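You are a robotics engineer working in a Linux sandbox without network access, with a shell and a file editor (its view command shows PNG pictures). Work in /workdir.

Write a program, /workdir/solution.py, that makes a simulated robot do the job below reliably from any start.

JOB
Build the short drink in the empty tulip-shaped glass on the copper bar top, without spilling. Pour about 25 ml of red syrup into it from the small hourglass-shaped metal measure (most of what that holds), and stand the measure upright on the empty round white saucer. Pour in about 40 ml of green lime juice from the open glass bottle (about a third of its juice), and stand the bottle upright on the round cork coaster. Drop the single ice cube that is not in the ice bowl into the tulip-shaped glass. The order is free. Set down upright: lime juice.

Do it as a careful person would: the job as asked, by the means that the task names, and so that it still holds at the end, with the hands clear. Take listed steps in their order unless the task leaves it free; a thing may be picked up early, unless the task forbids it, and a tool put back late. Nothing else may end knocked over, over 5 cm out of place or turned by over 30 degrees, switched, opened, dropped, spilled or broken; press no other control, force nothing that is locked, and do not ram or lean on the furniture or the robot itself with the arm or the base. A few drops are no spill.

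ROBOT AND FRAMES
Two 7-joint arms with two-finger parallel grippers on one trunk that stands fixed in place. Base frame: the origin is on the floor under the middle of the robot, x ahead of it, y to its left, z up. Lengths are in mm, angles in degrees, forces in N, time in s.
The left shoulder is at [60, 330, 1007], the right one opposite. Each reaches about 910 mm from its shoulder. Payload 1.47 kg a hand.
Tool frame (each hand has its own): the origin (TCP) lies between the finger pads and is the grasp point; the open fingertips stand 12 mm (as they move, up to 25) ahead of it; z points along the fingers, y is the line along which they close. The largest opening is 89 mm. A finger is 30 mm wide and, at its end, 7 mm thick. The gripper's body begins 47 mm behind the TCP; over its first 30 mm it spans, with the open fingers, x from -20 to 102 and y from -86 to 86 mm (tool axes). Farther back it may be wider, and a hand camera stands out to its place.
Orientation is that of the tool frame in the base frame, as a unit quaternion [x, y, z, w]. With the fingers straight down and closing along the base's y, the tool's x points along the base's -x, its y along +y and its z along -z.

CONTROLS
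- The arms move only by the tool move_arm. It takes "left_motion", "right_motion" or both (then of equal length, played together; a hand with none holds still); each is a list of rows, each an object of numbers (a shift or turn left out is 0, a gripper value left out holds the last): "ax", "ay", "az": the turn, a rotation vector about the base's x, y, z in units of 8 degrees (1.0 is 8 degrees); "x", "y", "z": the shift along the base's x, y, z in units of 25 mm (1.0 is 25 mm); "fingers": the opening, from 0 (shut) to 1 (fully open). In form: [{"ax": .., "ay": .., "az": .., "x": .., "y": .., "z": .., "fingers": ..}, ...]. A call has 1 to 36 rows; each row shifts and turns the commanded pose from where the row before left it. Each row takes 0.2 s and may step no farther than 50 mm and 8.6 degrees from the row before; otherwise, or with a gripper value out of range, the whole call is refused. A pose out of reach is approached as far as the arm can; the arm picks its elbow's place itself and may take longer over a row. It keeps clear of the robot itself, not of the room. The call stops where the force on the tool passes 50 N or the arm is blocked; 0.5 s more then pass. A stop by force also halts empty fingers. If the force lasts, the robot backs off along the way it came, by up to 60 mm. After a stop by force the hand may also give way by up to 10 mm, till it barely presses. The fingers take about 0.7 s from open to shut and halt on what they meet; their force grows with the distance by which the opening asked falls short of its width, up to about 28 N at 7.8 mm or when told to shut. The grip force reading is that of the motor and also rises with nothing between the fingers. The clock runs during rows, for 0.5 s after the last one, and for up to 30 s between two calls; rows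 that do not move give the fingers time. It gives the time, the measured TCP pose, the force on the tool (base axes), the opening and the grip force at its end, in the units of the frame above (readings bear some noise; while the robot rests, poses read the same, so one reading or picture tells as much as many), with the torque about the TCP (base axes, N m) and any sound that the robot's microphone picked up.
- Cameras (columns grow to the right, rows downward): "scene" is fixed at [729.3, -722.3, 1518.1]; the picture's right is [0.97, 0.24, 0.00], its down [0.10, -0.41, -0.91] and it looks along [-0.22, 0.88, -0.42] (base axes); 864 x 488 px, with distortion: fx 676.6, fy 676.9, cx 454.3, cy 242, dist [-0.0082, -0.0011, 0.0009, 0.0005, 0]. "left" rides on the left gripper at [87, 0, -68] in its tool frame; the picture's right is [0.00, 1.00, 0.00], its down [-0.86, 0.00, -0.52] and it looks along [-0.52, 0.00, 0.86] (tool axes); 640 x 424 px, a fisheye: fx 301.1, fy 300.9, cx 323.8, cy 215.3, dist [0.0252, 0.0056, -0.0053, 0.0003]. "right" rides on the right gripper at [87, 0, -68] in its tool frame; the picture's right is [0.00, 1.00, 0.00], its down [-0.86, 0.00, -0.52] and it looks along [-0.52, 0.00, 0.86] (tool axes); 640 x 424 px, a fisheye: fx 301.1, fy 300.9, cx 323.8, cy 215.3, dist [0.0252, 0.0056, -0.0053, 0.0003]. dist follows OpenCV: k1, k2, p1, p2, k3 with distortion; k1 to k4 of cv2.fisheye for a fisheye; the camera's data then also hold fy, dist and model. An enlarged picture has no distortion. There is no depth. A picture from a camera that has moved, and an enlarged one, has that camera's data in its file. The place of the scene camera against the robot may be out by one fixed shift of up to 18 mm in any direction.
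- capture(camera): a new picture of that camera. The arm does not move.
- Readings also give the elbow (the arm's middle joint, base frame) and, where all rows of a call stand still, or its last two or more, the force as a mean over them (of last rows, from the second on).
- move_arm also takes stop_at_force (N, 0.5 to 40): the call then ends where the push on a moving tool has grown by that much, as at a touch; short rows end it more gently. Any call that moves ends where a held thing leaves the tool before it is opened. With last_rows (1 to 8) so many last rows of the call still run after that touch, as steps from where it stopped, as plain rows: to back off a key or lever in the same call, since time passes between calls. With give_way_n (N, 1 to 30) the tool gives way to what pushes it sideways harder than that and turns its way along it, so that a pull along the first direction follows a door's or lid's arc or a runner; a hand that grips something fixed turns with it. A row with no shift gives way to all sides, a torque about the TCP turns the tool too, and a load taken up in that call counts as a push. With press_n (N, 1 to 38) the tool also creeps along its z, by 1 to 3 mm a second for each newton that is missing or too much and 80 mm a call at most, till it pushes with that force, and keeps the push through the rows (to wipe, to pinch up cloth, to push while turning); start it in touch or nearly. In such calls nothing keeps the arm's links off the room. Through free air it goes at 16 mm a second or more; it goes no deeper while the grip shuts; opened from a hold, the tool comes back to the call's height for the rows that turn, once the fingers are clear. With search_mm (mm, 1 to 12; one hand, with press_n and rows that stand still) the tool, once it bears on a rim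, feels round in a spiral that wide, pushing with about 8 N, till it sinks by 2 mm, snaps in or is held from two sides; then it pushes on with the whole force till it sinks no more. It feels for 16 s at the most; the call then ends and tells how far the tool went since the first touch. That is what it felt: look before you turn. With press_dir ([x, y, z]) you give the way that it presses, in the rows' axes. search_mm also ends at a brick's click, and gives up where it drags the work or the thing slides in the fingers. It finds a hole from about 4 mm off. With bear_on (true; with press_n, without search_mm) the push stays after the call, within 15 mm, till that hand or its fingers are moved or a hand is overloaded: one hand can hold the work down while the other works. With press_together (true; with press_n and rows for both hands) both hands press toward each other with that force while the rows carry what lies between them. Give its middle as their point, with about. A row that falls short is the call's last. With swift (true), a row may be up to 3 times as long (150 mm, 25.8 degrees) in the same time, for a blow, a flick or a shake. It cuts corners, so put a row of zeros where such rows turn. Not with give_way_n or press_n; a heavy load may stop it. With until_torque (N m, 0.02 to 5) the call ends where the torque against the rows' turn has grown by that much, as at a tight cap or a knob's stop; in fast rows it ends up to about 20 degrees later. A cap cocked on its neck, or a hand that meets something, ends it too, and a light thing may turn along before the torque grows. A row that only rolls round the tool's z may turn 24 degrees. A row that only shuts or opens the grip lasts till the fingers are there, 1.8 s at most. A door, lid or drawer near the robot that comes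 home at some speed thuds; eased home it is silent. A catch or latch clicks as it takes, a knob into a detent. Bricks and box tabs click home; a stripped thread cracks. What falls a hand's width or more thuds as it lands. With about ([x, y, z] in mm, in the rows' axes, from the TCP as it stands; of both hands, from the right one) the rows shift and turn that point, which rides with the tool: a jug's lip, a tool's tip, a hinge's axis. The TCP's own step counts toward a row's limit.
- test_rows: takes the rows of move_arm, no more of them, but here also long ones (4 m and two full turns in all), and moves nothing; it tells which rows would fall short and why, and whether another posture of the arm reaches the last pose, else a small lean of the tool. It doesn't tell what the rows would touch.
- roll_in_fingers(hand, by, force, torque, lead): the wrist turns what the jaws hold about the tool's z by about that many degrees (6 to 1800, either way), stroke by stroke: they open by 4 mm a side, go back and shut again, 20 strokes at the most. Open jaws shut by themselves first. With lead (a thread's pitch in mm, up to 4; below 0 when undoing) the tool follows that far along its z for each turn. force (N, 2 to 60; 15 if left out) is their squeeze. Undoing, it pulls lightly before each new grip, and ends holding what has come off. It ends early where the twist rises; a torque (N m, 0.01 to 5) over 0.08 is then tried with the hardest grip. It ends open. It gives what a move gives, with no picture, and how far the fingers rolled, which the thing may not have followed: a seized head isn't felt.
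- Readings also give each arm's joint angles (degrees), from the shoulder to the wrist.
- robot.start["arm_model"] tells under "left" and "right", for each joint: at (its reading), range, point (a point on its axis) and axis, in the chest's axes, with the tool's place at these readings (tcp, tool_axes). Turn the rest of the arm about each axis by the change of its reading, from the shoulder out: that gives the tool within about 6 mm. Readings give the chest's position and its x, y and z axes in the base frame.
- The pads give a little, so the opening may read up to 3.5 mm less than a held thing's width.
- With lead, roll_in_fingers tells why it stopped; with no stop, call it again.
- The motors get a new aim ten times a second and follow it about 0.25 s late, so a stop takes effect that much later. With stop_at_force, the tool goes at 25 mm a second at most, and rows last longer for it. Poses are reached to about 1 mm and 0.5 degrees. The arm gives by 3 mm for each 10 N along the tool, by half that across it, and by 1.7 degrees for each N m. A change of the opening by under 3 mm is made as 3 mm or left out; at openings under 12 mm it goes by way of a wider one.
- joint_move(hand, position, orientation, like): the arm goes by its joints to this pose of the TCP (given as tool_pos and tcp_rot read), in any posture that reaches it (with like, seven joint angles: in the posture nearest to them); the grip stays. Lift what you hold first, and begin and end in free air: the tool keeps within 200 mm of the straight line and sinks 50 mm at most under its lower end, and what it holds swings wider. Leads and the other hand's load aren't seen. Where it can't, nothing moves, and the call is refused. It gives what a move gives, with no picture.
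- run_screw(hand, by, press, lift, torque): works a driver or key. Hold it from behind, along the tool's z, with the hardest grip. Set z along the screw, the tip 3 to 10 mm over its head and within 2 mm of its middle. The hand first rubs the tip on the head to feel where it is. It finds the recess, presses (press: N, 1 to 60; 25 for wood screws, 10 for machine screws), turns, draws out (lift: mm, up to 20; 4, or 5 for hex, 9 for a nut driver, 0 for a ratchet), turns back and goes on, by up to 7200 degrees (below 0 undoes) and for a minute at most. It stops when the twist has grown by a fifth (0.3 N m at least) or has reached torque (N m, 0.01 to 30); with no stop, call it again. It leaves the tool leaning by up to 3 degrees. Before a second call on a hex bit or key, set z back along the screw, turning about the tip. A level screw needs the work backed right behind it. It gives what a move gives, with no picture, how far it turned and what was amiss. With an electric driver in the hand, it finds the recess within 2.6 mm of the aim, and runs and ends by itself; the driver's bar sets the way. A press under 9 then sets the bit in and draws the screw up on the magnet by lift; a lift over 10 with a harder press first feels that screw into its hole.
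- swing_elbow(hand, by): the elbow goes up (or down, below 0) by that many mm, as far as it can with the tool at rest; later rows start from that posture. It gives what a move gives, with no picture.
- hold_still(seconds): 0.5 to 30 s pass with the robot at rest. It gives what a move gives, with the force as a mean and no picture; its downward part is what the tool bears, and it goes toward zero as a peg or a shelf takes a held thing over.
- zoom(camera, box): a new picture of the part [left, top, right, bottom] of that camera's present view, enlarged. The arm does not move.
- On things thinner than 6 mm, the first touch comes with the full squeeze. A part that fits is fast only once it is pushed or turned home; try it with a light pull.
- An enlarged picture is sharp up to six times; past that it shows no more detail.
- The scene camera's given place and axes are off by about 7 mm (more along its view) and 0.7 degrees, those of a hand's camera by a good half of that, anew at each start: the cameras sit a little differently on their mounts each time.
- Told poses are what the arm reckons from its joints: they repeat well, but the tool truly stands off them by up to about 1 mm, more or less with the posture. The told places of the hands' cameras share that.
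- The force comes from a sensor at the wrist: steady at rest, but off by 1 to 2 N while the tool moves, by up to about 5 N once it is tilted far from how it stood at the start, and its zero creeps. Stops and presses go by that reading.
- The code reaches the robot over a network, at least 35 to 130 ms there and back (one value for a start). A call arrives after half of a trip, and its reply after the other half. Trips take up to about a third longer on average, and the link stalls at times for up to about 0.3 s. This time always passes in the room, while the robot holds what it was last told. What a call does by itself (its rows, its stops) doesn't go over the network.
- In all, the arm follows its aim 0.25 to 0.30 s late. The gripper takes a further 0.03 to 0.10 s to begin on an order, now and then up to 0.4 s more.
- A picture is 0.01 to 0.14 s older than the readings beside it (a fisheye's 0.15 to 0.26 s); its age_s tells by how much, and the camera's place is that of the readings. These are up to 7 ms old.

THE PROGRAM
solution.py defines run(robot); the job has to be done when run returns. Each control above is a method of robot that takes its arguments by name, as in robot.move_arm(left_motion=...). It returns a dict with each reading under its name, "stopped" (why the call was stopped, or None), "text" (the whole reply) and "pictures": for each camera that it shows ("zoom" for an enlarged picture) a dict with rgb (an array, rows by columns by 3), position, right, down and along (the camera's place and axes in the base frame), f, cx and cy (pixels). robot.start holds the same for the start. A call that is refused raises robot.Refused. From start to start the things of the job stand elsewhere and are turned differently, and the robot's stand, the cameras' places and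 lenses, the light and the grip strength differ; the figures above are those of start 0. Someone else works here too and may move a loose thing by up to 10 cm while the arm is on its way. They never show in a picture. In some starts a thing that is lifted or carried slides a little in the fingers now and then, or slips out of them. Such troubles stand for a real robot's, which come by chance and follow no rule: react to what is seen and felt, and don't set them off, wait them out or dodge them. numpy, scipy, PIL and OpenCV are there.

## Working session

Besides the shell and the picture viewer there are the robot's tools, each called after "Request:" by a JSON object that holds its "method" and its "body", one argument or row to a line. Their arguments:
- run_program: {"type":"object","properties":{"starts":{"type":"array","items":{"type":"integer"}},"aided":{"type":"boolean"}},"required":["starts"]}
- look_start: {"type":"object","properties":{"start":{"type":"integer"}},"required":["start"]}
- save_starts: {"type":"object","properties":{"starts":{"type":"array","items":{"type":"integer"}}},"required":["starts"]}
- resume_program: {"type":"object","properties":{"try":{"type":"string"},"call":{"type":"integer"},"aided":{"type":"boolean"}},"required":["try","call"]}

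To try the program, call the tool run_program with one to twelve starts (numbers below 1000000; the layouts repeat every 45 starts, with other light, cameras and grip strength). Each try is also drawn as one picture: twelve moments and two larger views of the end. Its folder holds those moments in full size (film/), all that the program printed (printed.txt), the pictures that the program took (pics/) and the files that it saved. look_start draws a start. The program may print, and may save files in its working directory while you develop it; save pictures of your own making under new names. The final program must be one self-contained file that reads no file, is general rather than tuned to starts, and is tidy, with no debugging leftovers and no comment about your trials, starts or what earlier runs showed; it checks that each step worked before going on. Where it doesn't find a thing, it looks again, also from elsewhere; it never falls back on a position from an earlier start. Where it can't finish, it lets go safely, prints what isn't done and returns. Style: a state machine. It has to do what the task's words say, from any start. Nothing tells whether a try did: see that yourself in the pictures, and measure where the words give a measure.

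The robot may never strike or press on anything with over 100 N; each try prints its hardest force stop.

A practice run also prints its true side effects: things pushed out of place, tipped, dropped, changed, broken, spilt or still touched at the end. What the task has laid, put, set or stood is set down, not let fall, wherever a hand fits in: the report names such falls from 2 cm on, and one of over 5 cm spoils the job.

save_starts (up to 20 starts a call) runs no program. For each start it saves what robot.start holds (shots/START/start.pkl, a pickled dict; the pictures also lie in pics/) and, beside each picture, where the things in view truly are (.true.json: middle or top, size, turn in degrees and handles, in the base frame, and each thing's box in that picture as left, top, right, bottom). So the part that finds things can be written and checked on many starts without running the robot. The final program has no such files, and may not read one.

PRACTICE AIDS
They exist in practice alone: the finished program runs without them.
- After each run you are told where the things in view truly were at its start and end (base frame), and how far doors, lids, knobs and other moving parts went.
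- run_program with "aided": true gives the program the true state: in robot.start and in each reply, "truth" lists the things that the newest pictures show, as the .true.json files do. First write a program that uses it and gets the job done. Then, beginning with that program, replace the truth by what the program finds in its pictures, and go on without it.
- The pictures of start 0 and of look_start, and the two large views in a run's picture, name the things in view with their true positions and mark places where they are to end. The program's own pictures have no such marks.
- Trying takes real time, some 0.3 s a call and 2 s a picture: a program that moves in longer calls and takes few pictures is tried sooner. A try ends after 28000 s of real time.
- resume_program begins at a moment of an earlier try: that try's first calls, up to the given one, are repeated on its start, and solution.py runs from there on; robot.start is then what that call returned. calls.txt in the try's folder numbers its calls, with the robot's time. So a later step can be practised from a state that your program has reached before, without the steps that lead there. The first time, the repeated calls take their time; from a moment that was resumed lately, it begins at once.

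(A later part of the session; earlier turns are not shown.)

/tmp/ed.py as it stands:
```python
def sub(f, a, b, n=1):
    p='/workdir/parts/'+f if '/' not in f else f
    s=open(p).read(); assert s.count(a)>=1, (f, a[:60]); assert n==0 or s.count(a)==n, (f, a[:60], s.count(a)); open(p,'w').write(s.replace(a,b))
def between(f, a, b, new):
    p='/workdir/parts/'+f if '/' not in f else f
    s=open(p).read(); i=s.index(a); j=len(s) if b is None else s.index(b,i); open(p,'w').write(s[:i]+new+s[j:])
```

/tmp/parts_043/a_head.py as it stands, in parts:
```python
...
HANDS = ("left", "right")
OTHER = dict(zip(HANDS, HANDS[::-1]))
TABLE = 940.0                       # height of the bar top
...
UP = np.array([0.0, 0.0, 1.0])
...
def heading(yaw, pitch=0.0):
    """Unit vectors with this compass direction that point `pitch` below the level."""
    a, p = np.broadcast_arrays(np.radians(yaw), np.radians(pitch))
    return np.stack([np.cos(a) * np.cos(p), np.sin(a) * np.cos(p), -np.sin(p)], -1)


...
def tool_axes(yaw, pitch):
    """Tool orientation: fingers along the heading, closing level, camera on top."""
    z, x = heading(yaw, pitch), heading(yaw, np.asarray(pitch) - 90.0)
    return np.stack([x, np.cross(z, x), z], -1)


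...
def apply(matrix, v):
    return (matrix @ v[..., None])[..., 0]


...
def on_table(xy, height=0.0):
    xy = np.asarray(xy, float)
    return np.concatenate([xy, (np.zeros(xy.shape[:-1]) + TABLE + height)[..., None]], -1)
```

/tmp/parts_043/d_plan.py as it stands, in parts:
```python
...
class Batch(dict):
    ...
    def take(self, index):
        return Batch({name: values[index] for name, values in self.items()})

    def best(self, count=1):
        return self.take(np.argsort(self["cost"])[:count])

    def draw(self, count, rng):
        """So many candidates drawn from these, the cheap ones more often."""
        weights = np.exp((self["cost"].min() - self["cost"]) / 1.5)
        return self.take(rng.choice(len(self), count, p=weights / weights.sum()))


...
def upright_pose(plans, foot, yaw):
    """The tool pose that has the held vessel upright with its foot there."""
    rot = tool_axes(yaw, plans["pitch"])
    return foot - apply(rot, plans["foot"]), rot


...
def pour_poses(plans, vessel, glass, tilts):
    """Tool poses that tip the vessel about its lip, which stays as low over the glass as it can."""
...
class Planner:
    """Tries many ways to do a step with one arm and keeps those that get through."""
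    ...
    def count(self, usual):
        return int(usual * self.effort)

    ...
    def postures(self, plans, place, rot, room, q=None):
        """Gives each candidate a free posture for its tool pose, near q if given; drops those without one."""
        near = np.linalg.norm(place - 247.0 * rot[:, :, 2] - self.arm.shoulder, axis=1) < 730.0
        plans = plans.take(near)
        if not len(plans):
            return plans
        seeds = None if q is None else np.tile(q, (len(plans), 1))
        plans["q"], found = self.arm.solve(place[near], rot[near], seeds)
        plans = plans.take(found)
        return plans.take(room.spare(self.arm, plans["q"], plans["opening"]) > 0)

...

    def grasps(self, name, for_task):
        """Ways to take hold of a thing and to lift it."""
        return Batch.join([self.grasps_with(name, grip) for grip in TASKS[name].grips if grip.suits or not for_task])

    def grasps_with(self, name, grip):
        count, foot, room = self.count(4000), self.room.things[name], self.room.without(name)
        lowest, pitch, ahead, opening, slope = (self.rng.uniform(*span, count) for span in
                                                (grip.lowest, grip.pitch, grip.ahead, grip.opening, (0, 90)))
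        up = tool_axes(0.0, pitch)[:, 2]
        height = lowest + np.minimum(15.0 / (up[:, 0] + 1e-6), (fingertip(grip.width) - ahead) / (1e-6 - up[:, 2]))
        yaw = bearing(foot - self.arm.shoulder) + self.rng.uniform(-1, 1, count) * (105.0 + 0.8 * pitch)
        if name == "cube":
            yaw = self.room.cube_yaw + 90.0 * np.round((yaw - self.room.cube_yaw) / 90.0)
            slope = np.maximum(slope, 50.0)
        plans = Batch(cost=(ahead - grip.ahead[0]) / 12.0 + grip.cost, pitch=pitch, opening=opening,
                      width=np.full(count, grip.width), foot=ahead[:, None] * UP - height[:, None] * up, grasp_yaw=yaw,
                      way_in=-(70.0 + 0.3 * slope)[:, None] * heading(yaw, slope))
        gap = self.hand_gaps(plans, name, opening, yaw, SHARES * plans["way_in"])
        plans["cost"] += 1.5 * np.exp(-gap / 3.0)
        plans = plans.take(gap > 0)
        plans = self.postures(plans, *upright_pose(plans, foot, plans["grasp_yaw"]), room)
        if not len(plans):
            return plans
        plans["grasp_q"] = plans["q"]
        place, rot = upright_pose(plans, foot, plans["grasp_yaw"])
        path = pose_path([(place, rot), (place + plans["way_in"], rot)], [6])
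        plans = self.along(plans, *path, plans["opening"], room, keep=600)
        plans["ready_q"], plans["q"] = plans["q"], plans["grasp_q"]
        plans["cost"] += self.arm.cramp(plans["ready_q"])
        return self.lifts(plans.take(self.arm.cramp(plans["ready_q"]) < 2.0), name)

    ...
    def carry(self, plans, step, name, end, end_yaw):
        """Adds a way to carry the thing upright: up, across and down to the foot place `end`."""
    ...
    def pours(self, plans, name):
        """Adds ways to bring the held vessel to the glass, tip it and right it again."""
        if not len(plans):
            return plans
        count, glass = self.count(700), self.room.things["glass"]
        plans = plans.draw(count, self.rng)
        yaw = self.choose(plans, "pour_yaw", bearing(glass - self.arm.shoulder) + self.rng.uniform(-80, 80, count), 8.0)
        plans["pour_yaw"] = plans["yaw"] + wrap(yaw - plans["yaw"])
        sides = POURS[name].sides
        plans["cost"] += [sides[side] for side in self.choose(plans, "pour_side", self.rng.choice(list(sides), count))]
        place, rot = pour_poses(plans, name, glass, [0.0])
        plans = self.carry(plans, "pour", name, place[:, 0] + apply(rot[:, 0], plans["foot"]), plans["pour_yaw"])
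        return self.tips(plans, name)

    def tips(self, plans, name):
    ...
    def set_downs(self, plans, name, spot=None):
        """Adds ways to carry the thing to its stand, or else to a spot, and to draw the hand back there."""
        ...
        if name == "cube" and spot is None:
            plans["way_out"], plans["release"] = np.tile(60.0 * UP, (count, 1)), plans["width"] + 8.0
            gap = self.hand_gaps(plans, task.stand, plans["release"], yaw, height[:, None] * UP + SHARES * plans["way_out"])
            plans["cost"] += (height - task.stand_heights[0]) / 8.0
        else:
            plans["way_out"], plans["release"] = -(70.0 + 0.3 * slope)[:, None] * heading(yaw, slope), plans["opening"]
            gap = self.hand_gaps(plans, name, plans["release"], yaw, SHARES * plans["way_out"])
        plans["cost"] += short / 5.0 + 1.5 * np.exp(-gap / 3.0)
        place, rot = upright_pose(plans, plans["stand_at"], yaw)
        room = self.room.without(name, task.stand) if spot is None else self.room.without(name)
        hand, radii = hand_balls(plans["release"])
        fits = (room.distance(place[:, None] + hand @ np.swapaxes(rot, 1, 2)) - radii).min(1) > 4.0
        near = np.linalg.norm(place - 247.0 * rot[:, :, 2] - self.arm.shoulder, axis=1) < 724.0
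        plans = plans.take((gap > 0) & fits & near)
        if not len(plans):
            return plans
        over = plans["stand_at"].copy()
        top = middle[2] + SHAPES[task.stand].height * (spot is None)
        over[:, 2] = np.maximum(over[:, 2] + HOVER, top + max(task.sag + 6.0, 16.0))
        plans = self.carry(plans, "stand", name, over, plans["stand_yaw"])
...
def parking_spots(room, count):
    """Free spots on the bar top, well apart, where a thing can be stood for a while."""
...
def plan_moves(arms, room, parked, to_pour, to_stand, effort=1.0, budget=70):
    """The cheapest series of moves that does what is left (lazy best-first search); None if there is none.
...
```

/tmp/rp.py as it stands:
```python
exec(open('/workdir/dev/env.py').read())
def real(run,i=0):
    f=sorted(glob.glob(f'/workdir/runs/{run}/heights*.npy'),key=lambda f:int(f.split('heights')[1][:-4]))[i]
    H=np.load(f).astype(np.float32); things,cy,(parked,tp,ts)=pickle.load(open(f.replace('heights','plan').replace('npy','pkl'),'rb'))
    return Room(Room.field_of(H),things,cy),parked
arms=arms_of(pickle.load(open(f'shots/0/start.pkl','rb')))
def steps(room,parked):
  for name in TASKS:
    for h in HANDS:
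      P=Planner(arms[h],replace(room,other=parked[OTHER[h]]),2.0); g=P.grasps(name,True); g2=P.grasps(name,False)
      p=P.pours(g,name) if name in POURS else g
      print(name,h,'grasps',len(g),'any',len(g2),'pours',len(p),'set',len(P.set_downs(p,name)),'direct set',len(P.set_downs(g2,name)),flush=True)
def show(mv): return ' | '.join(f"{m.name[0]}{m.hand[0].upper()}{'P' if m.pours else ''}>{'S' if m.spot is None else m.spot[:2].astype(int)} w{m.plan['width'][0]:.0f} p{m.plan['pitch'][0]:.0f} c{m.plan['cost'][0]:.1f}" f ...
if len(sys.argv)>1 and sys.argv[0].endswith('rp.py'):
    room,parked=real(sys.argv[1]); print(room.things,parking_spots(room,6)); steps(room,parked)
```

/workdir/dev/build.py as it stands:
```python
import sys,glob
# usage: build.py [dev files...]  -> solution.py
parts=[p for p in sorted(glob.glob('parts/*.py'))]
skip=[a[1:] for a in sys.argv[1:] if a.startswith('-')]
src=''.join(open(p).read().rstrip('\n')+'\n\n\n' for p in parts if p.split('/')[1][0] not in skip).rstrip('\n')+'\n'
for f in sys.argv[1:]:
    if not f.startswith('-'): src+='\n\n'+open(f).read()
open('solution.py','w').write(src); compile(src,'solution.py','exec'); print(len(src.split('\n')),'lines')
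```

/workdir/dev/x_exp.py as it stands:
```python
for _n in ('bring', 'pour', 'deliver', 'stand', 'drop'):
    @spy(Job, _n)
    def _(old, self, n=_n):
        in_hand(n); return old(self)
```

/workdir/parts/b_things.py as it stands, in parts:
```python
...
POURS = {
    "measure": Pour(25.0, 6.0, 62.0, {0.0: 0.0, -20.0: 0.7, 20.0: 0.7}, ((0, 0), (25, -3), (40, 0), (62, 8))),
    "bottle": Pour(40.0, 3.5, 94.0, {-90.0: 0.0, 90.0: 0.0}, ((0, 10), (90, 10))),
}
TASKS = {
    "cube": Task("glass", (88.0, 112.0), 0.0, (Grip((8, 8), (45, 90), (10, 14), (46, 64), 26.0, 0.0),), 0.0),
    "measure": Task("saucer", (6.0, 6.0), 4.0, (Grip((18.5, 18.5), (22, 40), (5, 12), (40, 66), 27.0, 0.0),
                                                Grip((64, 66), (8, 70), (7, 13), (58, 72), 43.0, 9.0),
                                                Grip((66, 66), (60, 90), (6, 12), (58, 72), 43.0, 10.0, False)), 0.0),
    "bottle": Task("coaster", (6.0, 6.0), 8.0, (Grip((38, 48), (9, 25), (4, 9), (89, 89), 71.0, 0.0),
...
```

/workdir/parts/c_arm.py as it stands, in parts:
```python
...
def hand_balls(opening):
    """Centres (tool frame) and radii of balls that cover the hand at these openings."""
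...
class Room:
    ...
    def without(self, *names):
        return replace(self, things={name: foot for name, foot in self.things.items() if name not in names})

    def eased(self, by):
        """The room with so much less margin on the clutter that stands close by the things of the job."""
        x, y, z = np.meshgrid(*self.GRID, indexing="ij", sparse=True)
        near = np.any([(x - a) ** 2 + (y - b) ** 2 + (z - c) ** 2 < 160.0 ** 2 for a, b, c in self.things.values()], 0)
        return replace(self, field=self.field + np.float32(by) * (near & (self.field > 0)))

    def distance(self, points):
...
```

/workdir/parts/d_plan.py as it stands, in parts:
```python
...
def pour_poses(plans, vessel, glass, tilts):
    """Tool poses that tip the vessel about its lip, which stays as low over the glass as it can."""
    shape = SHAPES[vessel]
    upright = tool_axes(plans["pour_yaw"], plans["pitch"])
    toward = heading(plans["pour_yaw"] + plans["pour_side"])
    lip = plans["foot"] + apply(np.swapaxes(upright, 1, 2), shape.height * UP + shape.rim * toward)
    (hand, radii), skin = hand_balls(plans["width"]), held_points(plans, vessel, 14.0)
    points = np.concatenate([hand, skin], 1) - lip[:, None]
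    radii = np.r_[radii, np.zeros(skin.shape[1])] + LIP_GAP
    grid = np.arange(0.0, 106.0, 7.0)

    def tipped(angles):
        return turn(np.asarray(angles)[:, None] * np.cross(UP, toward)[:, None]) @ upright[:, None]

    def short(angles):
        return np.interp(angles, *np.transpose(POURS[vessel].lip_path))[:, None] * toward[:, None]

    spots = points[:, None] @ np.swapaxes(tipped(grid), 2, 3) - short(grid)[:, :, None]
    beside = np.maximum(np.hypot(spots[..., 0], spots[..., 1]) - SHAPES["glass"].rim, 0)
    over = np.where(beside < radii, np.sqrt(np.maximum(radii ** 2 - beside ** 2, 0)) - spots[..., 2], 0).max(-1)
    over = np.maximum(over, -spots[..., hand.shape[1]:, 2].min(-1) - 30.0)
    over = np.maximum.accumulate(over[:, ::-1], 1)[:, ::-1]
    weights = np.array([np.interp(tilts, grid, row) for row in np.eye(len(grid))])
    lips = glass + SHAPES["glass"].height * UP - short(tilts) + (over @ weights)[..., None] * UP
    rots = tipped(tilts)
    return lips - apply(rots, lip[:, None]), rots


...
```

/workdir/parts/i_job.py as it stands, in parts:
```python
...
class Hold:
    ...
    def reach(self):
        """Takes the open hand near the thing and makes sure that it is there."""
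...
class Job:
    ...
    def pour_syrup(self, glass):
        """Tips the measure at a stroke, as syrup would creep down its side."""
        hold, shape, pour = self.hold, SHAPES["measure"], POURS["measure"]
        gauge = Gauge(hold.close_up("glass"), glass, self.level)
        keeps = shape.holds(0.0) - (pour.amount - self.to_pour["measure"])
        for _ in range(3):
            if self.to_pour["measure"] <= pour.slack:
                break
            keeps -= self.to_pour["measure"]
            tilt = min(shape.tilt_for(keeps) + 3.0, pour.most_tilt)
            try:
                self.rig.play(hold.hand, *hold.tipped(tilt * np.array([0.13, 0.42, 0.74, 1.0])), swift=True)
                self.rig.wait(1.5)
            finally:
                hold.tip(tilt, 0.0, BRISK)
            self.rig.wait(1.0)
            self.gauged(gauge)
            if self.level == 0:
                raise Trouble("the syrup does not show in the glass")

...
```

```bash
cat /tmp/op1.txt /tmp/op2.txt | sort -n
```

```text
 0 tier 0 mRP>S w27 p29 c7.5 | bRP>S w71 p17 c7.9 | cR>S w26 p78 c4.2 14s
 1 tier 0 mLP>S w27 p34 c5.1 | bLP>S w71 p12 c5.5 | cL>S w26 p55 c3.5 19s
 2 tier 0 mLP>S w27 p25 c7.0 | bLP>S w71 p20 c7.3 | cL>S w26 p52 c3.3 14s
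 3 tier 0 mRP>S w43 p9 c17.7 | bLP>S w71 p11 c5.2 | cR>S w26 p56 c3.6 17s
 4 tier 0 mLP>S w27 p34 c4.9 | bLP>S w71 p10 c5.8 | cR>S w26 p48 c3.4 14s
 5 tier 0 mRP>S w27 p37 c4.2 | bRP>S w71 p18 c6.3 | cR>S w26 p47 c3.9 13s
 6 tier 0 mLP>S w27 p31 c5.5 | bLP>S w71 p19 c5.5 | cL>S w26 p64 c3.6 14s
 7 tier 0 mRP>S w27 p29 c5.3 | bLP>S w71 p22 c5.7 | cR>S w26 p53 c3.5 19s
 8 tier 0 mLP>S w27 p38 c7.8 | bLP>S w71 p17 c6.1 | cR>S w26 p58 c4.0 13s
 9 tier 0 bR>[557  90] w71 p17 c1.1 | mLP>S w27 p23 c6.1 | bLP>[557   0] w71 p16 c3.7 | cR>S w26 p49 c3.3 | bR>S w50 p27 c4.8 61s
10 tier 0 mLP>S w27 p30 c4.5 | bLP>S w71 p10 c5.7 | cR>S w26 p55 c3.6 13s
11 tier 0 mLP>S w27 p37 c7.7 | bLP>[571 331] w71 p19 c4.1 | cR>S w26 p45 c3.4 | bR>S w50 p29 c4.1 20s
12 tier 0 mLP>S w27 p31 c4.7 | bLP>S w71 p21 c7.4 | cL>S w26 p58 c3.6 18s
13 tier 0 mLP>S w27 p39 c5.3 | bLP>S w71 p19 c6.5 | cL>S w26 p83 c3.8 14s
14 tier 0 mLP>S w27 p39 c5.4 | bRP>S w71 p20 c6.2 | cL>S w26 p62 c3.7 17s
15 tier 0 mLP>S w27 p31 c5.0 | bRP>S w71 p16 c6.1 | cL>S w26 p53 c3.6 16s
16 tier 0 mLP>S w27 p36 c4.1 | bLP>S w71 p19 c6.0 | cL>S w26 p60 c3.8 17s
17 tier 0 mR>[569 -87] w27 p39 c2.2 | mLP>S w27 p26 c5.4 | bLP>[569 -87] w71 p11 c3.8 | cR>S w26 p49 c6.1 | bR>S w50 p20 c7.3 57s
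18 tier 0 mLP>[561 -78] w27 p36 c4.2 | bRP>S w71 p14 c6.3 | cL>S w26 p50 c3.4 | mL>S w27 p34 c2.2 24s
19 tier 0 mLP>S w27 p29 c5.0 | bLP>S w71 p20 c6.1 | cR>S w26 p46 c3.5 14s
20 tier 0 bL>[557 -26] w50 p76 c1.8 | mLP>S w27 p29 c5.3 | bLP>S w71 p19 c5.9 | cR>S w26 p45 c3.9 23s
21 tier 0 mLP>S w27 p36 c4.5 | bLP>S w71 p17 c6.3 | cL>S w26 p46 c3.6 10s
22 tier 0 mLP>S w27 p32 c5.0 | bLP>S w71 p21 c10.5 | cR>S w26 p49 c3.6 12s
23 tier 0 mRP>S w27 p35 c4.5 | bRP>S w71 p18 c5.8 | cR>S w26 p45 c3.9 13s
24 tier 0 mLP>S w27 p36 c6.6 | bLP>S w71 p11 c6.3 | cL>S w26 p48 c3.5 14s
25 tier 0 mLP>S w27 p39 c5.2 | bLP>S w71 p15 c8.2 | cL>S w26 p58 c4.2 16s
26 tier 0 mLP>S w27 p34 c4.0 | bLP>S w71 p20 c7.4 | cR>S w26 p46 c3.5 16s
27 tier 0 mLP>S w27 p38 c4.9 | bRP>S w71 p11 c5.9 | cR>S w26 p45 c3.6 16s
28 tier 0 mLP>S w27 p35 c5.1 | bLP>S w71 p20 c7.1 | cL>S w26 p78 c8.7 11s
29 tier 0 mLP>S w27 p30 c4.3 | bLP>S w71 p14 c5.7 | cL>S w26 p58 c3.5 18s
30 tier 0 mLP>S w27 p39 c6.0 | bRP>S w71 p11 c5.9 | cL>S w26 p48 c3.4 17s
31 tier 0 mRP>S w27 p34 c4.4 | bRP>S w71 p19 c6.5 | cR>S w26 p51 c3.6 13s
32 tier 2  784s
33 tier 0 mLP>S w27 p39 c5.9 | bLP>S w71 p18 c6.1 | cL>S w26 p50 c3.6 15s
34 tier 0 mRP>S w27 p32 c9.2 | bRP>S w71 p15 c5.8 | cL>S w26 p47 c3.6 16s
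35 tier 0 mRP>[649 202] w27 p36 c8.0 | bLP>S w71 p18 c5.4 | cL>S w26 p47 c3.8 | mL>S w27 p27 c6.7 52s
36 tier 0 mLP>S w27 p38 c5.4 | bLP>S w71 p18 c5.4 | cR>S w26 p46 c4.4 17s
37 tier 0 mLP>S w27 p36 c5.3 | bLP>S w71 p19 c6.3 | cL>S w26 p46 c3.4 15s
38 tier 0 mLP>S w27 p39 c5.1 | bLP>S w71 p17 c6.0 | cR>S w26 p51 c3.6 14s
39 tier 0 mLP>S w27 p32 c5.3 | bLP>S w71 p19 c5.6 | cL>S w26 p46 c3.7 18s
40 tier 0 mLP>S w27 p31 c4.3 | bLP>S w71 p11 c5.8 | cR>S w26 p78 c4.1 15s
41 tier 0 mLP>S w27 p36 c4.4 | bLP>S w71 p23 c8.2 | cR>S w26 p57 c3.5 19s
42 tier 0 mLP>S w27 p36 c7.1 | bLP>S w71 p12 c5.8 | cL>S w26 p46 c3.7 15s
43 tier 0 bR>[564 173] w71 p17 c1.1 | mLP>S w27 p35 c9.2 | bLP>S w71 p20 c5.8 | cR>S w26 p48 c3.4 36s
44 tier 0 mLP>S w43 p46 c14.0 | bLP>S w71 p20 c6.1 | cL>S w26 p54 c3.9 14s
```

```bash
cd /workdir && export OMP_NUM_THREADS=1 OPENBLAS_NUM_THREADS=1 && cat > /tmp/e4.py <<'E'
exec(open('/tmp/ed.py').read())
sub('d_plan.py','''    def grasps(self, name, for_task):''','''    def hand_fits(self, place, rot, opening, room):
        """Which of these tool poses leave the hand room and are not plainly out of reach."""
        hand, radii = hand_balls(opening)
        fits = (room.distance(place[:, None] + hand @ np.swapaxes(rot, 1, 2)) - radii).min(1) > 4.0
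        return fits & (np.linalg.norm(place - 247.0 * rot[:, :, 2] - self.arm.shoulder, axis=1) < 724.0)

    def grasps(self, name, for_task):''')
sub('d_plan.py','count, foot, room = self.count(4000),','count, foot, room = self.count(8000),')
sub('d_plan.py','''        plans = plans.take(gap > 0)
        plans = self.postures(plans,''','''        plans = plans.take((gap > 0) & self.hand_fits(*upright_pose(plans, foot, yaw), opening, room))
        if not len(plans):
            return plans
        plans = plans.draw(min(self.count(2000), 10 * len(plans)), self.rng)
        plans = self.postures(plans,''')
between('d_plan.py','''        place, rot = upright_pose(plans, plans["stand_at"], yaw)
        room =''','''        if not len(plans):
            return plans
        over =''','''        room = self.room.without(name, task.stand) if spot is None else self.room.without(name)
        plans = plans.take((gap > 0) & self.hand_fits(*upright_pose(plans, plans["stand_at"], yaw), plans["release"], room))
''')
E
python3 /tmp/e4.py; cat > /tmp/rq.py <<'E'
exec(open('/tmp/rp.py').read())
run,name,i=sys.argv[1:4]
room,parked=real(run,int(i))
if name=='measure': room=replace(room,things={**room.things,'bottle':on_table([563.,-80.])})
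for k in (0,4,8):
    r=room.eased(k)
    for h in HANDS:
        t0=time.time(); P=Planner(arms[h],replace(r,other=parked[OTHER[h]]),2.0); g=P.grasps(name,False); t=time.time()-t0
        print(k,h,len(g),'%.1fs'%t,*([] if not len(g) else [{n:g.best()[n][0] for n in ('cost','pitch','opening','width','grasp_yaw')},len(P.set_downs(g,name)),len(P.set_downs(g,name,on_table([563.,100.])))]),flush=True)
E
(python3 /tmp/rq.py 044_start28 cube 0; python3 /tmp/rq.py 044_start32 measure 1) > /tmp/o1 2>&1 & python3 /tmp/rq.py 044_start32 measure 0 > /tmp/o2 2>&1; wait; cat /tmp/o1 /tmp/o2 | sed 's/np.float64//g; s/\(\.[0-9]\)[0-9]*/\1/g'
```

```text
0 left 0 0.4s
0 right 0 0.3s
4 left 135 0.9s {'cost': (3.6), 'pitch': (80.4), 'opening': (56.2), 'width': (26.0), 'grasp_yaw': (-155.2)} 40 40
4 right 390 1.0s {'cost': (3.7), 'pitch': (80.9), 'opening': (46.2), 'width': (26.0), 'grasp_yaw': (-65.2)} 40 4
8 left 349 1.1s {'cost': (2.2), 'pitch': (83.4), 'opening': (55.4), 'width': (26.0), 'grasp_yaw': (-155.2)} 40 40
8 right 489 1.0s {'cost': (2.4), 'pitch': (80.3), 'opening': (62.2), 'width': (26.0), 'grasp_yaw': (-65.2)} 40 15
0 left 0 1.1s
0 right 0 0.9s
4 left 0 1.1s
4 right 0 0.9s
8 left 377 2.4s {'cost': (2.9), 'pitch': (24.3), 'opening': (44.4), 'width': (27.0), 'grasp_yaw': (91.5)} 0 40
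8 right 184 1.2s {'cost': (3.9), 'pitch': (28.1), 'opening': (40.1), 'width': (27.0), 'grasp_yaw': (75.7)} 0 40
0 left 0 1.0s
0 right 0 1.1s
4 left 0 0.9s
4 right 0 0.9s
8 left 86 1.3s {'cost': (3.9), 'pitch': (23.9), 'opening': (42.0), 'width': (27.0), 'grasp_yaw': (92.6)} 1 40
8 right 19 0.9s {'cost': (5.3), 'pitch': (26.4), 'opening': (40.6), 'width': (27.0), 'grasp_yaw': (80.1)} 0 40
```

```bash
cd /workdir && export OMP_NUM_THREADS=1 OPENBLAS_NUM_THREADS=1 && cat > /tmp/rr.py <<'E'
exec(open('/tmp/rp.py').read())
for i in (0,1):
    room,parked=real('044_start32',i); room=replace(room,things={**room.things,'bottle':on_table([563.,-80.])})
    P=Planner(arms['left'],replace(room.eased(8),other=parked['right']),2.0); g=P.grasps('measure',False).best(3)
    p,R=upright_pose(g,room.things['measure'],g['grasp_yaw']); hb,r=hand_balls(g['opening']); c=p[:,None]+hb@np.swapaxes(R,1,2)
    d=room.without('measure').distance(c)-r; true=np.hypot(c[...,0]-585.5,c[...,1]-340.5)-33-r
    for k in range(3):
        j=np.argsort(d[k])[:4]; print(g['pitch'][k],g['grasp_yaw'][k],[(hb[k,m].round().tolist(),round(float(d[k,m])),round(true[k,m]),round(c[k,m,2]-TABLE)) for m in j])
E
python3 /tmp/rr.py
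```

```text
32.938025064785414 89.71797944435376 [([9.0, -26.0, 19.0], -2, 10, 39), ([-9.0, -26.0, 19.0], 0, 14, 24), ([9.0, -28.0, 3.0], 0, 12, 48), ([-9.0, -28.0, 3.0], 3, 18, 33)]
32.938025064785414 89.71797944435376 [([9.0, -26.0, 19.0], -2, 10, 39), ([-9.0, -26.0, 19.0], 0, 14, 24), ([9.0, -28.0, 3.0], 0, 12, 48), ([-9.0, -28.0, 3.0], 3, 18, 33)]
32.938025064785414 89.71797944435376 [([9.0, -26.0, 19.0], -2, 10, 39), ([-9.0, -26.0, 19.0], 0, 14, 24), ([9.0, -28.0, 3.0], 0, 12, 48), ([-9.0, -28.0, 3.0], 3, 18, 33)]
22.782558455090445 93.64218368391155 [([9.0, -27.0, 19.0], -2, 9, 40), ([-9.0, -27.0, 19.0], 3, 13, 24), ([9.0, -29.0, 3.0], 3, 14, 47), ([-9.0, -29.0, 3.0], 10, 19, 30)]
22.889485031374292 89.14084347270918 [([9.0, -27.0, 19.0], -2, 8, 38), ([-9.0, -27.0, 19.0], 0, 11, 22), ([9.0, -29.0, 3.0], 1, 10, 45), ([-9.0, -29.0, 3.0], 3, 14, 28)]
25.21340589150879 86.21231197672707 [([9.0, -26.0, 19.0], -2, 10, 40), ([-9.0, -26.0, 19.0], 0, 13, 24), ([9.0, -28.0, 3.0], 1, 12, 47), ([-9.0, -28.0, 3.0], 6, 16, 30)]
```

```bash
cd /workdir && export OMP_NUM_THREADS=1 OPENBLAS_NUM_THREADS=1 && cat > /tmp/rs.py <<'E'
exec(open('/tmp/rp.py').read())
room,parked=real(sys.argv[1],int(sys.argv[2]))
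for k,e in ((8,2.0),(12,1.0)):
    t0=time.time(); print(k,show(plan_moves(arms,room.eased(k),parked,{'measure':25,'bottle':40},set(TASKS),e)),'%.0fs'%(time.time()-t0),flush=True)
E
timeout 570 python3 /tmp/rs.py 044_start32 0 > /tmp/o1 2>&1 & timeout 570 python3 /tmp/rs.py 044_start32 1 > /tmp/o2 2>&1; wait; cat /tmp/o1 /tmp/o2
```

```text
8  230s
12  164s
8  247s
12  170s
```

```bash
cd /workdir && export OMP_NUM_THREADS=1 OPENBLAS_NUM_THREADS=1 && cat > /tmp/rt.py <<'E'
exec(open('/tmp/rp.py').read())
room,parked=real('044_start32',0); room=room.eased(8)
if sys.argv[1]=='a':
  for sp in parking_spots(room,6):
    r=replace(room,things={**room.things,'bottle':sp}); print('bottle at',sp)
    for h in HANDS:
        P=Planner(arms[h],replace(r,other=parked[OTHER[h]]),1.0); g=P.grasps('measure',True); p=P.pours(g,'measure')
        print('   ',h,len(g),'pours',len(p),'set',len(P.set_downs(p,'measure')),'spots',[len(P.set_downs(g,'measure',s)) for s in parking_spots(room,6)],flush=True)
else:
  for b in (on_table([563.,-81.]),room.things['coaster']+6*UP):
   for sp in parking_spots(room,6)[1:]:
    r=replace(room,things={**room.things,'bottle':b,'measure':sp}); print('bottle',b,'measure at',sp)
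    for h in HANDS:
        P=Planner(arms[h],replace(r,other=parked[OTHER[h]]),1.0); g=P.grasps('measure',True); p=P.pours(g,'measure')
        print('   ',h,len(g),'pours',len(p),'set',len(P.set_downs(p,'measure')),'direct',len(P.set_downs(g,'measure')),flush=True)
E
timeout 570 python3 /tmp/rt.py a > /tmp/o1 2>&1 & timeout 570 python3 /tmp/rt.py b > /tmp/o2 2>&1; wait; cat /tmp/o1 /tmp/o2
```

```text
bottle at [563.8 -80.9 940. ]
    left 151 pours 0 set 0 spots [0, 36, 40, 6, 26, 6]
    right 6 pours 0 set 0 spots [0, 7, 40, 0, 40, 40]
bottle at [563.8   9.1 940. ]
    left 45 pours 0 set 0 spots [1, 0, 34, 15, 32, 7]
    right 0 pours 0 set 0 spots [0, 0, 0, 0, 0, 0]
bottle at [563.8  99.1 940. ]
    left 1 pours 0 set 0 spots [0, 0, 0, 0, 1, 0]
    right 0 pours 0 set 0 spots [0, 0, 0, 0, 0, 0]
bottle at [563.8 189.1 940. ]
    left 1 pours 0 set 0 spots [2, 1, 0, 0, 0, 3]
    right 0 pours 0 set 0 spots [0, 0, 0, 0, 0, 0]
bottle at [653.8 199.1 940. ]
    left 0 pours 0 set 0 spots [0, 0, 0, 0, 0, 0]
    right 0 pours 0 set 0 spots [0, 0, 0, 0, 0, 0]
bottle at [713.8 269.1 940. ]
    left 0 pours 0 set 0 spots [0, 0, 0, 0, 0, 0]
    right 0 pours 0 set 0 spots [0, 0, 0, 0, 0, 0]
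bottle [563. -81. 940.] measure at [563.8   9.1 940. ]
    left 880 pours 0 set 0 direct 30
    right 1019 pours 2 set 0 direct 0
bottle [563. -81. 940.] measure at [563.8  99.1 940. ]
    left 985 pours 0 set 0 direct 12
    right 1055 pours 3 set 0 direct 0
bottle [563. -81. 940.] measure at [563.8 189.1 940. ]
    left 849 pours 0 set 0 direct 9
    right 632 pours 2 set 0 direct 0
bottle [563. -81. 940.] measure at [653.8 199.1 940. ]
    left 1026 pours 0 set 0 direct 3
    right 898 pours 1 set 0 direct 0
bottle [563. -81. 940.] measure at [713.8 269.1 940. ]
    left 974 pours 0 set 0 direct 5
    right 627 pours 4 set 0 direct 0
bottle [734.2  84.9 946. ] measure at [563.8   9.1 940. ]
    left 979 pours 0 set 0 direct 4
    right 959 pours 4 set 0 direct 0
bottle [734.2  84.9 946. ] measure at [563.8  99.1 940. ]
    left 999 pours 0 set 0 direct 0
    right 1079 pours 1 set 0 direct 0
bottle [734.2  84.9 946. ] measure at [563.8 189.1 940. ]
    left 943 pours 0 set 0 direct 3
    right 1038 pours 2 set 0 direct 0
bottle [734.2  84.9 946. ] measure at [653.8 199.1 940. ]
    left 1062 pours 0 set 0 direct 0
    right 993 pours 1 set 0 direct 0
bottle [734.2  84.9 946. ] measure at [713.8 269.1 940. ]
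    left 1028 pours 0 set 0 direct 0
    right 781 pours 9 set 0 direct 0
```

```bash
cd /workdir && export OMP_NUM_THREADS=1 OPENBLAS_NUM_THREADS=1 && cat > /tmp/ru.py <<'E'
exec(open('/tmp/rp.py').read())
room,parked=real('044_start32',0); room=room.eased(8)
r=replace(room,things={**room.things,'bottle':on_table([563.,-81.]),'measure':on_table([653.8,199.1])})
P=Planner(arms['left'],replace(r,other=parked['right']),1.0); g=P.grasps_with('measure',TASKS['measure'].grips[0])
G=r.things['glass']
for lo in (22,30,38):
  b=g.take([np.argmin(np.abs(g['pitch']-lo))])
  for side in (0,20,35,50,70,90):
    b['pour_yaw']=np.zeros(1); b['pour_side']=np.array([side*1.]); tl=np.array([0,20,30,40,54.,62]); p,R=pour_poses(b,'measure',G,tl)
    up=tool_axes(0.,b['pitch'])[0]; lip=b['foot'][0]+up.T@(88*UP+22*heading(side*1.)); print(lo,side,(p[0]+R[0]@lip)[:,2]-G[2]-110)
for most in (62.,58.):
 for side in (0,20,35,50,70):
  POURS['measure']=replace(POURS['measure'],sides={side*1.:0,-side*1.:0},most_tilt=most); out=[]
  for h in HANDS:
    P=Planner(arms[h],replace(r,other=parked[OTHER[h]]),1.0); g=P.grasps_with('measure',TASKS['measure'].grips[0]); p=P.pours(g,'measure'); out+=[h,len(p),len(P.set_downs(p,'measure'))]
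  print(most,side,out,flush=True)
E
timeout 570 python3 /tmp/ru.py
```

```text
22 0 [97.  90.8 72.8 41.5 21.1 15.6]
22 20 [97.  90.4 72.7 48.2 23.4 14.6]
22 35 [97.  90.7 76.1 52.1 35.4 17.3]
22 50 [97.  90.7 77.5 54.4 38.6 18. ]
22 70 [97.  90.4 76.4 58.5 38.5 27.2]
22 90 [97.  90.8 78.1 61.4 54.  47.2]
30 0 [97.  90.8 74.9 49.5 23.6 15.6]
30 20 [97.  90.4 74.7 55.3 35.9 16.7]
30 35 [97.  90.7 77.6 57.9 42.2 18.3]
30 50 [97.  90.7 78.6 59.  43.4 26.4]
30 70 [97.  90.4 77.2 60.7 40.8 30.7]
30 90 [97.  90.8 78.4 61.6 59.3 57.6]
38 0 [97.  90.8 74.6 48.3 22.8 15.6]
38 20 [97.  90.4 73.8 53.7 27.6 15.1]
38 35 [97.  90.7 76.4 56.2 40.8 21.3]
38 50 [97.  90.7 77.7 57.6 42.4 27.8]
38 70 [97.  90.4 76.6 58.9 40.4 31.5]
38 90 [97.  90.8 78.2 59.4 56.7 56.7]
62.0 0 ['left', 0, 0, 'right', 0, 0]
62.0 20 ['left', 0, 0, 'right', 0, 0]
62.0 35 ['left', 3, 0, 'right', 17, 0]
62.0 50 ['left', 40, 2, 'right', 47, 0]
62.0 70 ['left', 62, 1, 'right', 38, 0]
58.0 0 ['left', 0, 0, 'right', 0, 0]
58.0 20 ['left', 0, 0, 'right', 2, 0]
58.0 35 ['left', 2, 13, 'right', 24, 0]
58.0 50 ['left', 38, 8, 'right', 54, 0]
58.0 70 ['left', 56, 16, 'right', 37, 0]
```

```bash
cd /workdir && export OMP_NUM_THREADS=1 OPENBLAS_NUM_THREADS=1 && cat > /tmp/e5.py <<'E'
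exec(open('/tmp/ed.py').read())
sub('d_plan.py','''        place, rot = pour_poses(plans, name, glass, [0.0])
        plans = self.carry(plans, "pour", name, place[:, 0] + apply(rot[:, 0], plans["foot"]), plans["pour_yaw"])
        return self.tips(plans, name)
''','''        place, rot = pour_poses(plans, name, glass, [0.0, POURS[name].most_tilt])
        plans["pour_at"] = place[:, 0] + apply(rot[:, 0], plans["foot"])
        plans = plans.take(self.hand_fits(place[:, 1], rot[:, 1], plans["width"], self.room.without(name, "glass")))
        if not len(plans):
            return plans
        return self.tips(self.carry(plans, "pour", name, plans["pour_at"], plans["pour_yaw"]), name)
''')
sub('d_plan.py','count, glass = self.count(700),','count, glass = self.count(900),')
sub('b_things.py','{0.0: 0.0, -20.0: 0.7, 20.0: 0.7}, ((0, 0)','{0.0: 0.0, -20.0: 0.7, 20.0: 0.7, -50.0: 5.0, 50.0: 5.0},\n                    ((0, 0)')
E
python3 /tmp/e5.py; cat > /tmp/rs.py <<'E'
exec(open('/tmp/rp.py').read())
room,parked=real(sys.argv[1],int(sys.argv[2]))
old=heapq.heappop
def pop(q):
    r=old(q); mv=r[3]
    if mv and mv[-1].plan is not None: print('  %.0f'%r[0],show(mv),flush=True)
    return r
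heapq.heappop=pop
t0=time.time(); print(show(plan_moves(arms,room.eased(8),parked,{'measure':25,'bottle':40},set(TASKS),2.0,300)),'%.0fs'%(time.time()-t0),flush=True)
E
timeout 570 python3 /tmp/rs.py 044_start32 0 > /tmp/o1 2>&1 & timeout 570 python3 /tmp/rs.py 044_start32 1 > /tmp/o2 2>&1; wait; cat /tmp/o1 /tmp/o2 | cut -c1-220
```

```text
  47 cL>[563 -80] w26 p66 c1.0
  47 bL>[563 -80] w71 p13 c1.1
  47 cR>[563   9] w26 p47 c1.0
  47 bR>[563   9] w71 p13 c1.0
  47 bR>[563  99] w71 p12 c1.0
  53 bL>[563 -80] w71 p13 c1.1 | mLP>S w27 p30 c17.3
  48 bL>[563 -80] w71 p13 c1.1 | mLP>S w27 p30 c17.3 | bLP>S w71 p10 c5.2
  43 bL>[563 -80] w71 p13 c1.1 | mLP>S w27 p30 c17.3 | bLP>S w71 p10 c5.2 | cR>S w26 p46 c3.3
bL>[563 -80] w71 p13 c1.1 | mLP>S w27 p30 c17.3 | bLP>S w71 p10 c5.2 | cR>S w26 p46 c3.3 83s
  47 cL>[563 -81] w26 p56 c1.0
  47 bL>[563 -81] w71 p18 c1.0
  47 cL>[563   8] w26 p58 c1.1
  47 bR>[563   8] w71 p13 c1.0
  53 bL>[563 -81] w71 p18 c1.0 | mLP>S w27 p29 c16.7
  47 bL>[563 -81] w71 p18 c1.0 | mLP>S w27 p29 c16.7 | bLP>S w71 p14 c5.0
  42 bL>[563 -81] w71 p18 c1.0 | mLP>S w27 p29 c16.7 | bLP>S w71 p14 c5.0 | cR>S w26 p47 c3.6
bL>[563 -81] w71 p18 c1.0 | mLP>S w27 p29 c16.7 | bLP>S w71 p14 c5.0 | cR>S w26 p47 c3.6 81s
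```

```bash
cd /workdir && python3 dev/build.py dev/x_job.py dev/x_exp.py
```

```text
2037 lines
```

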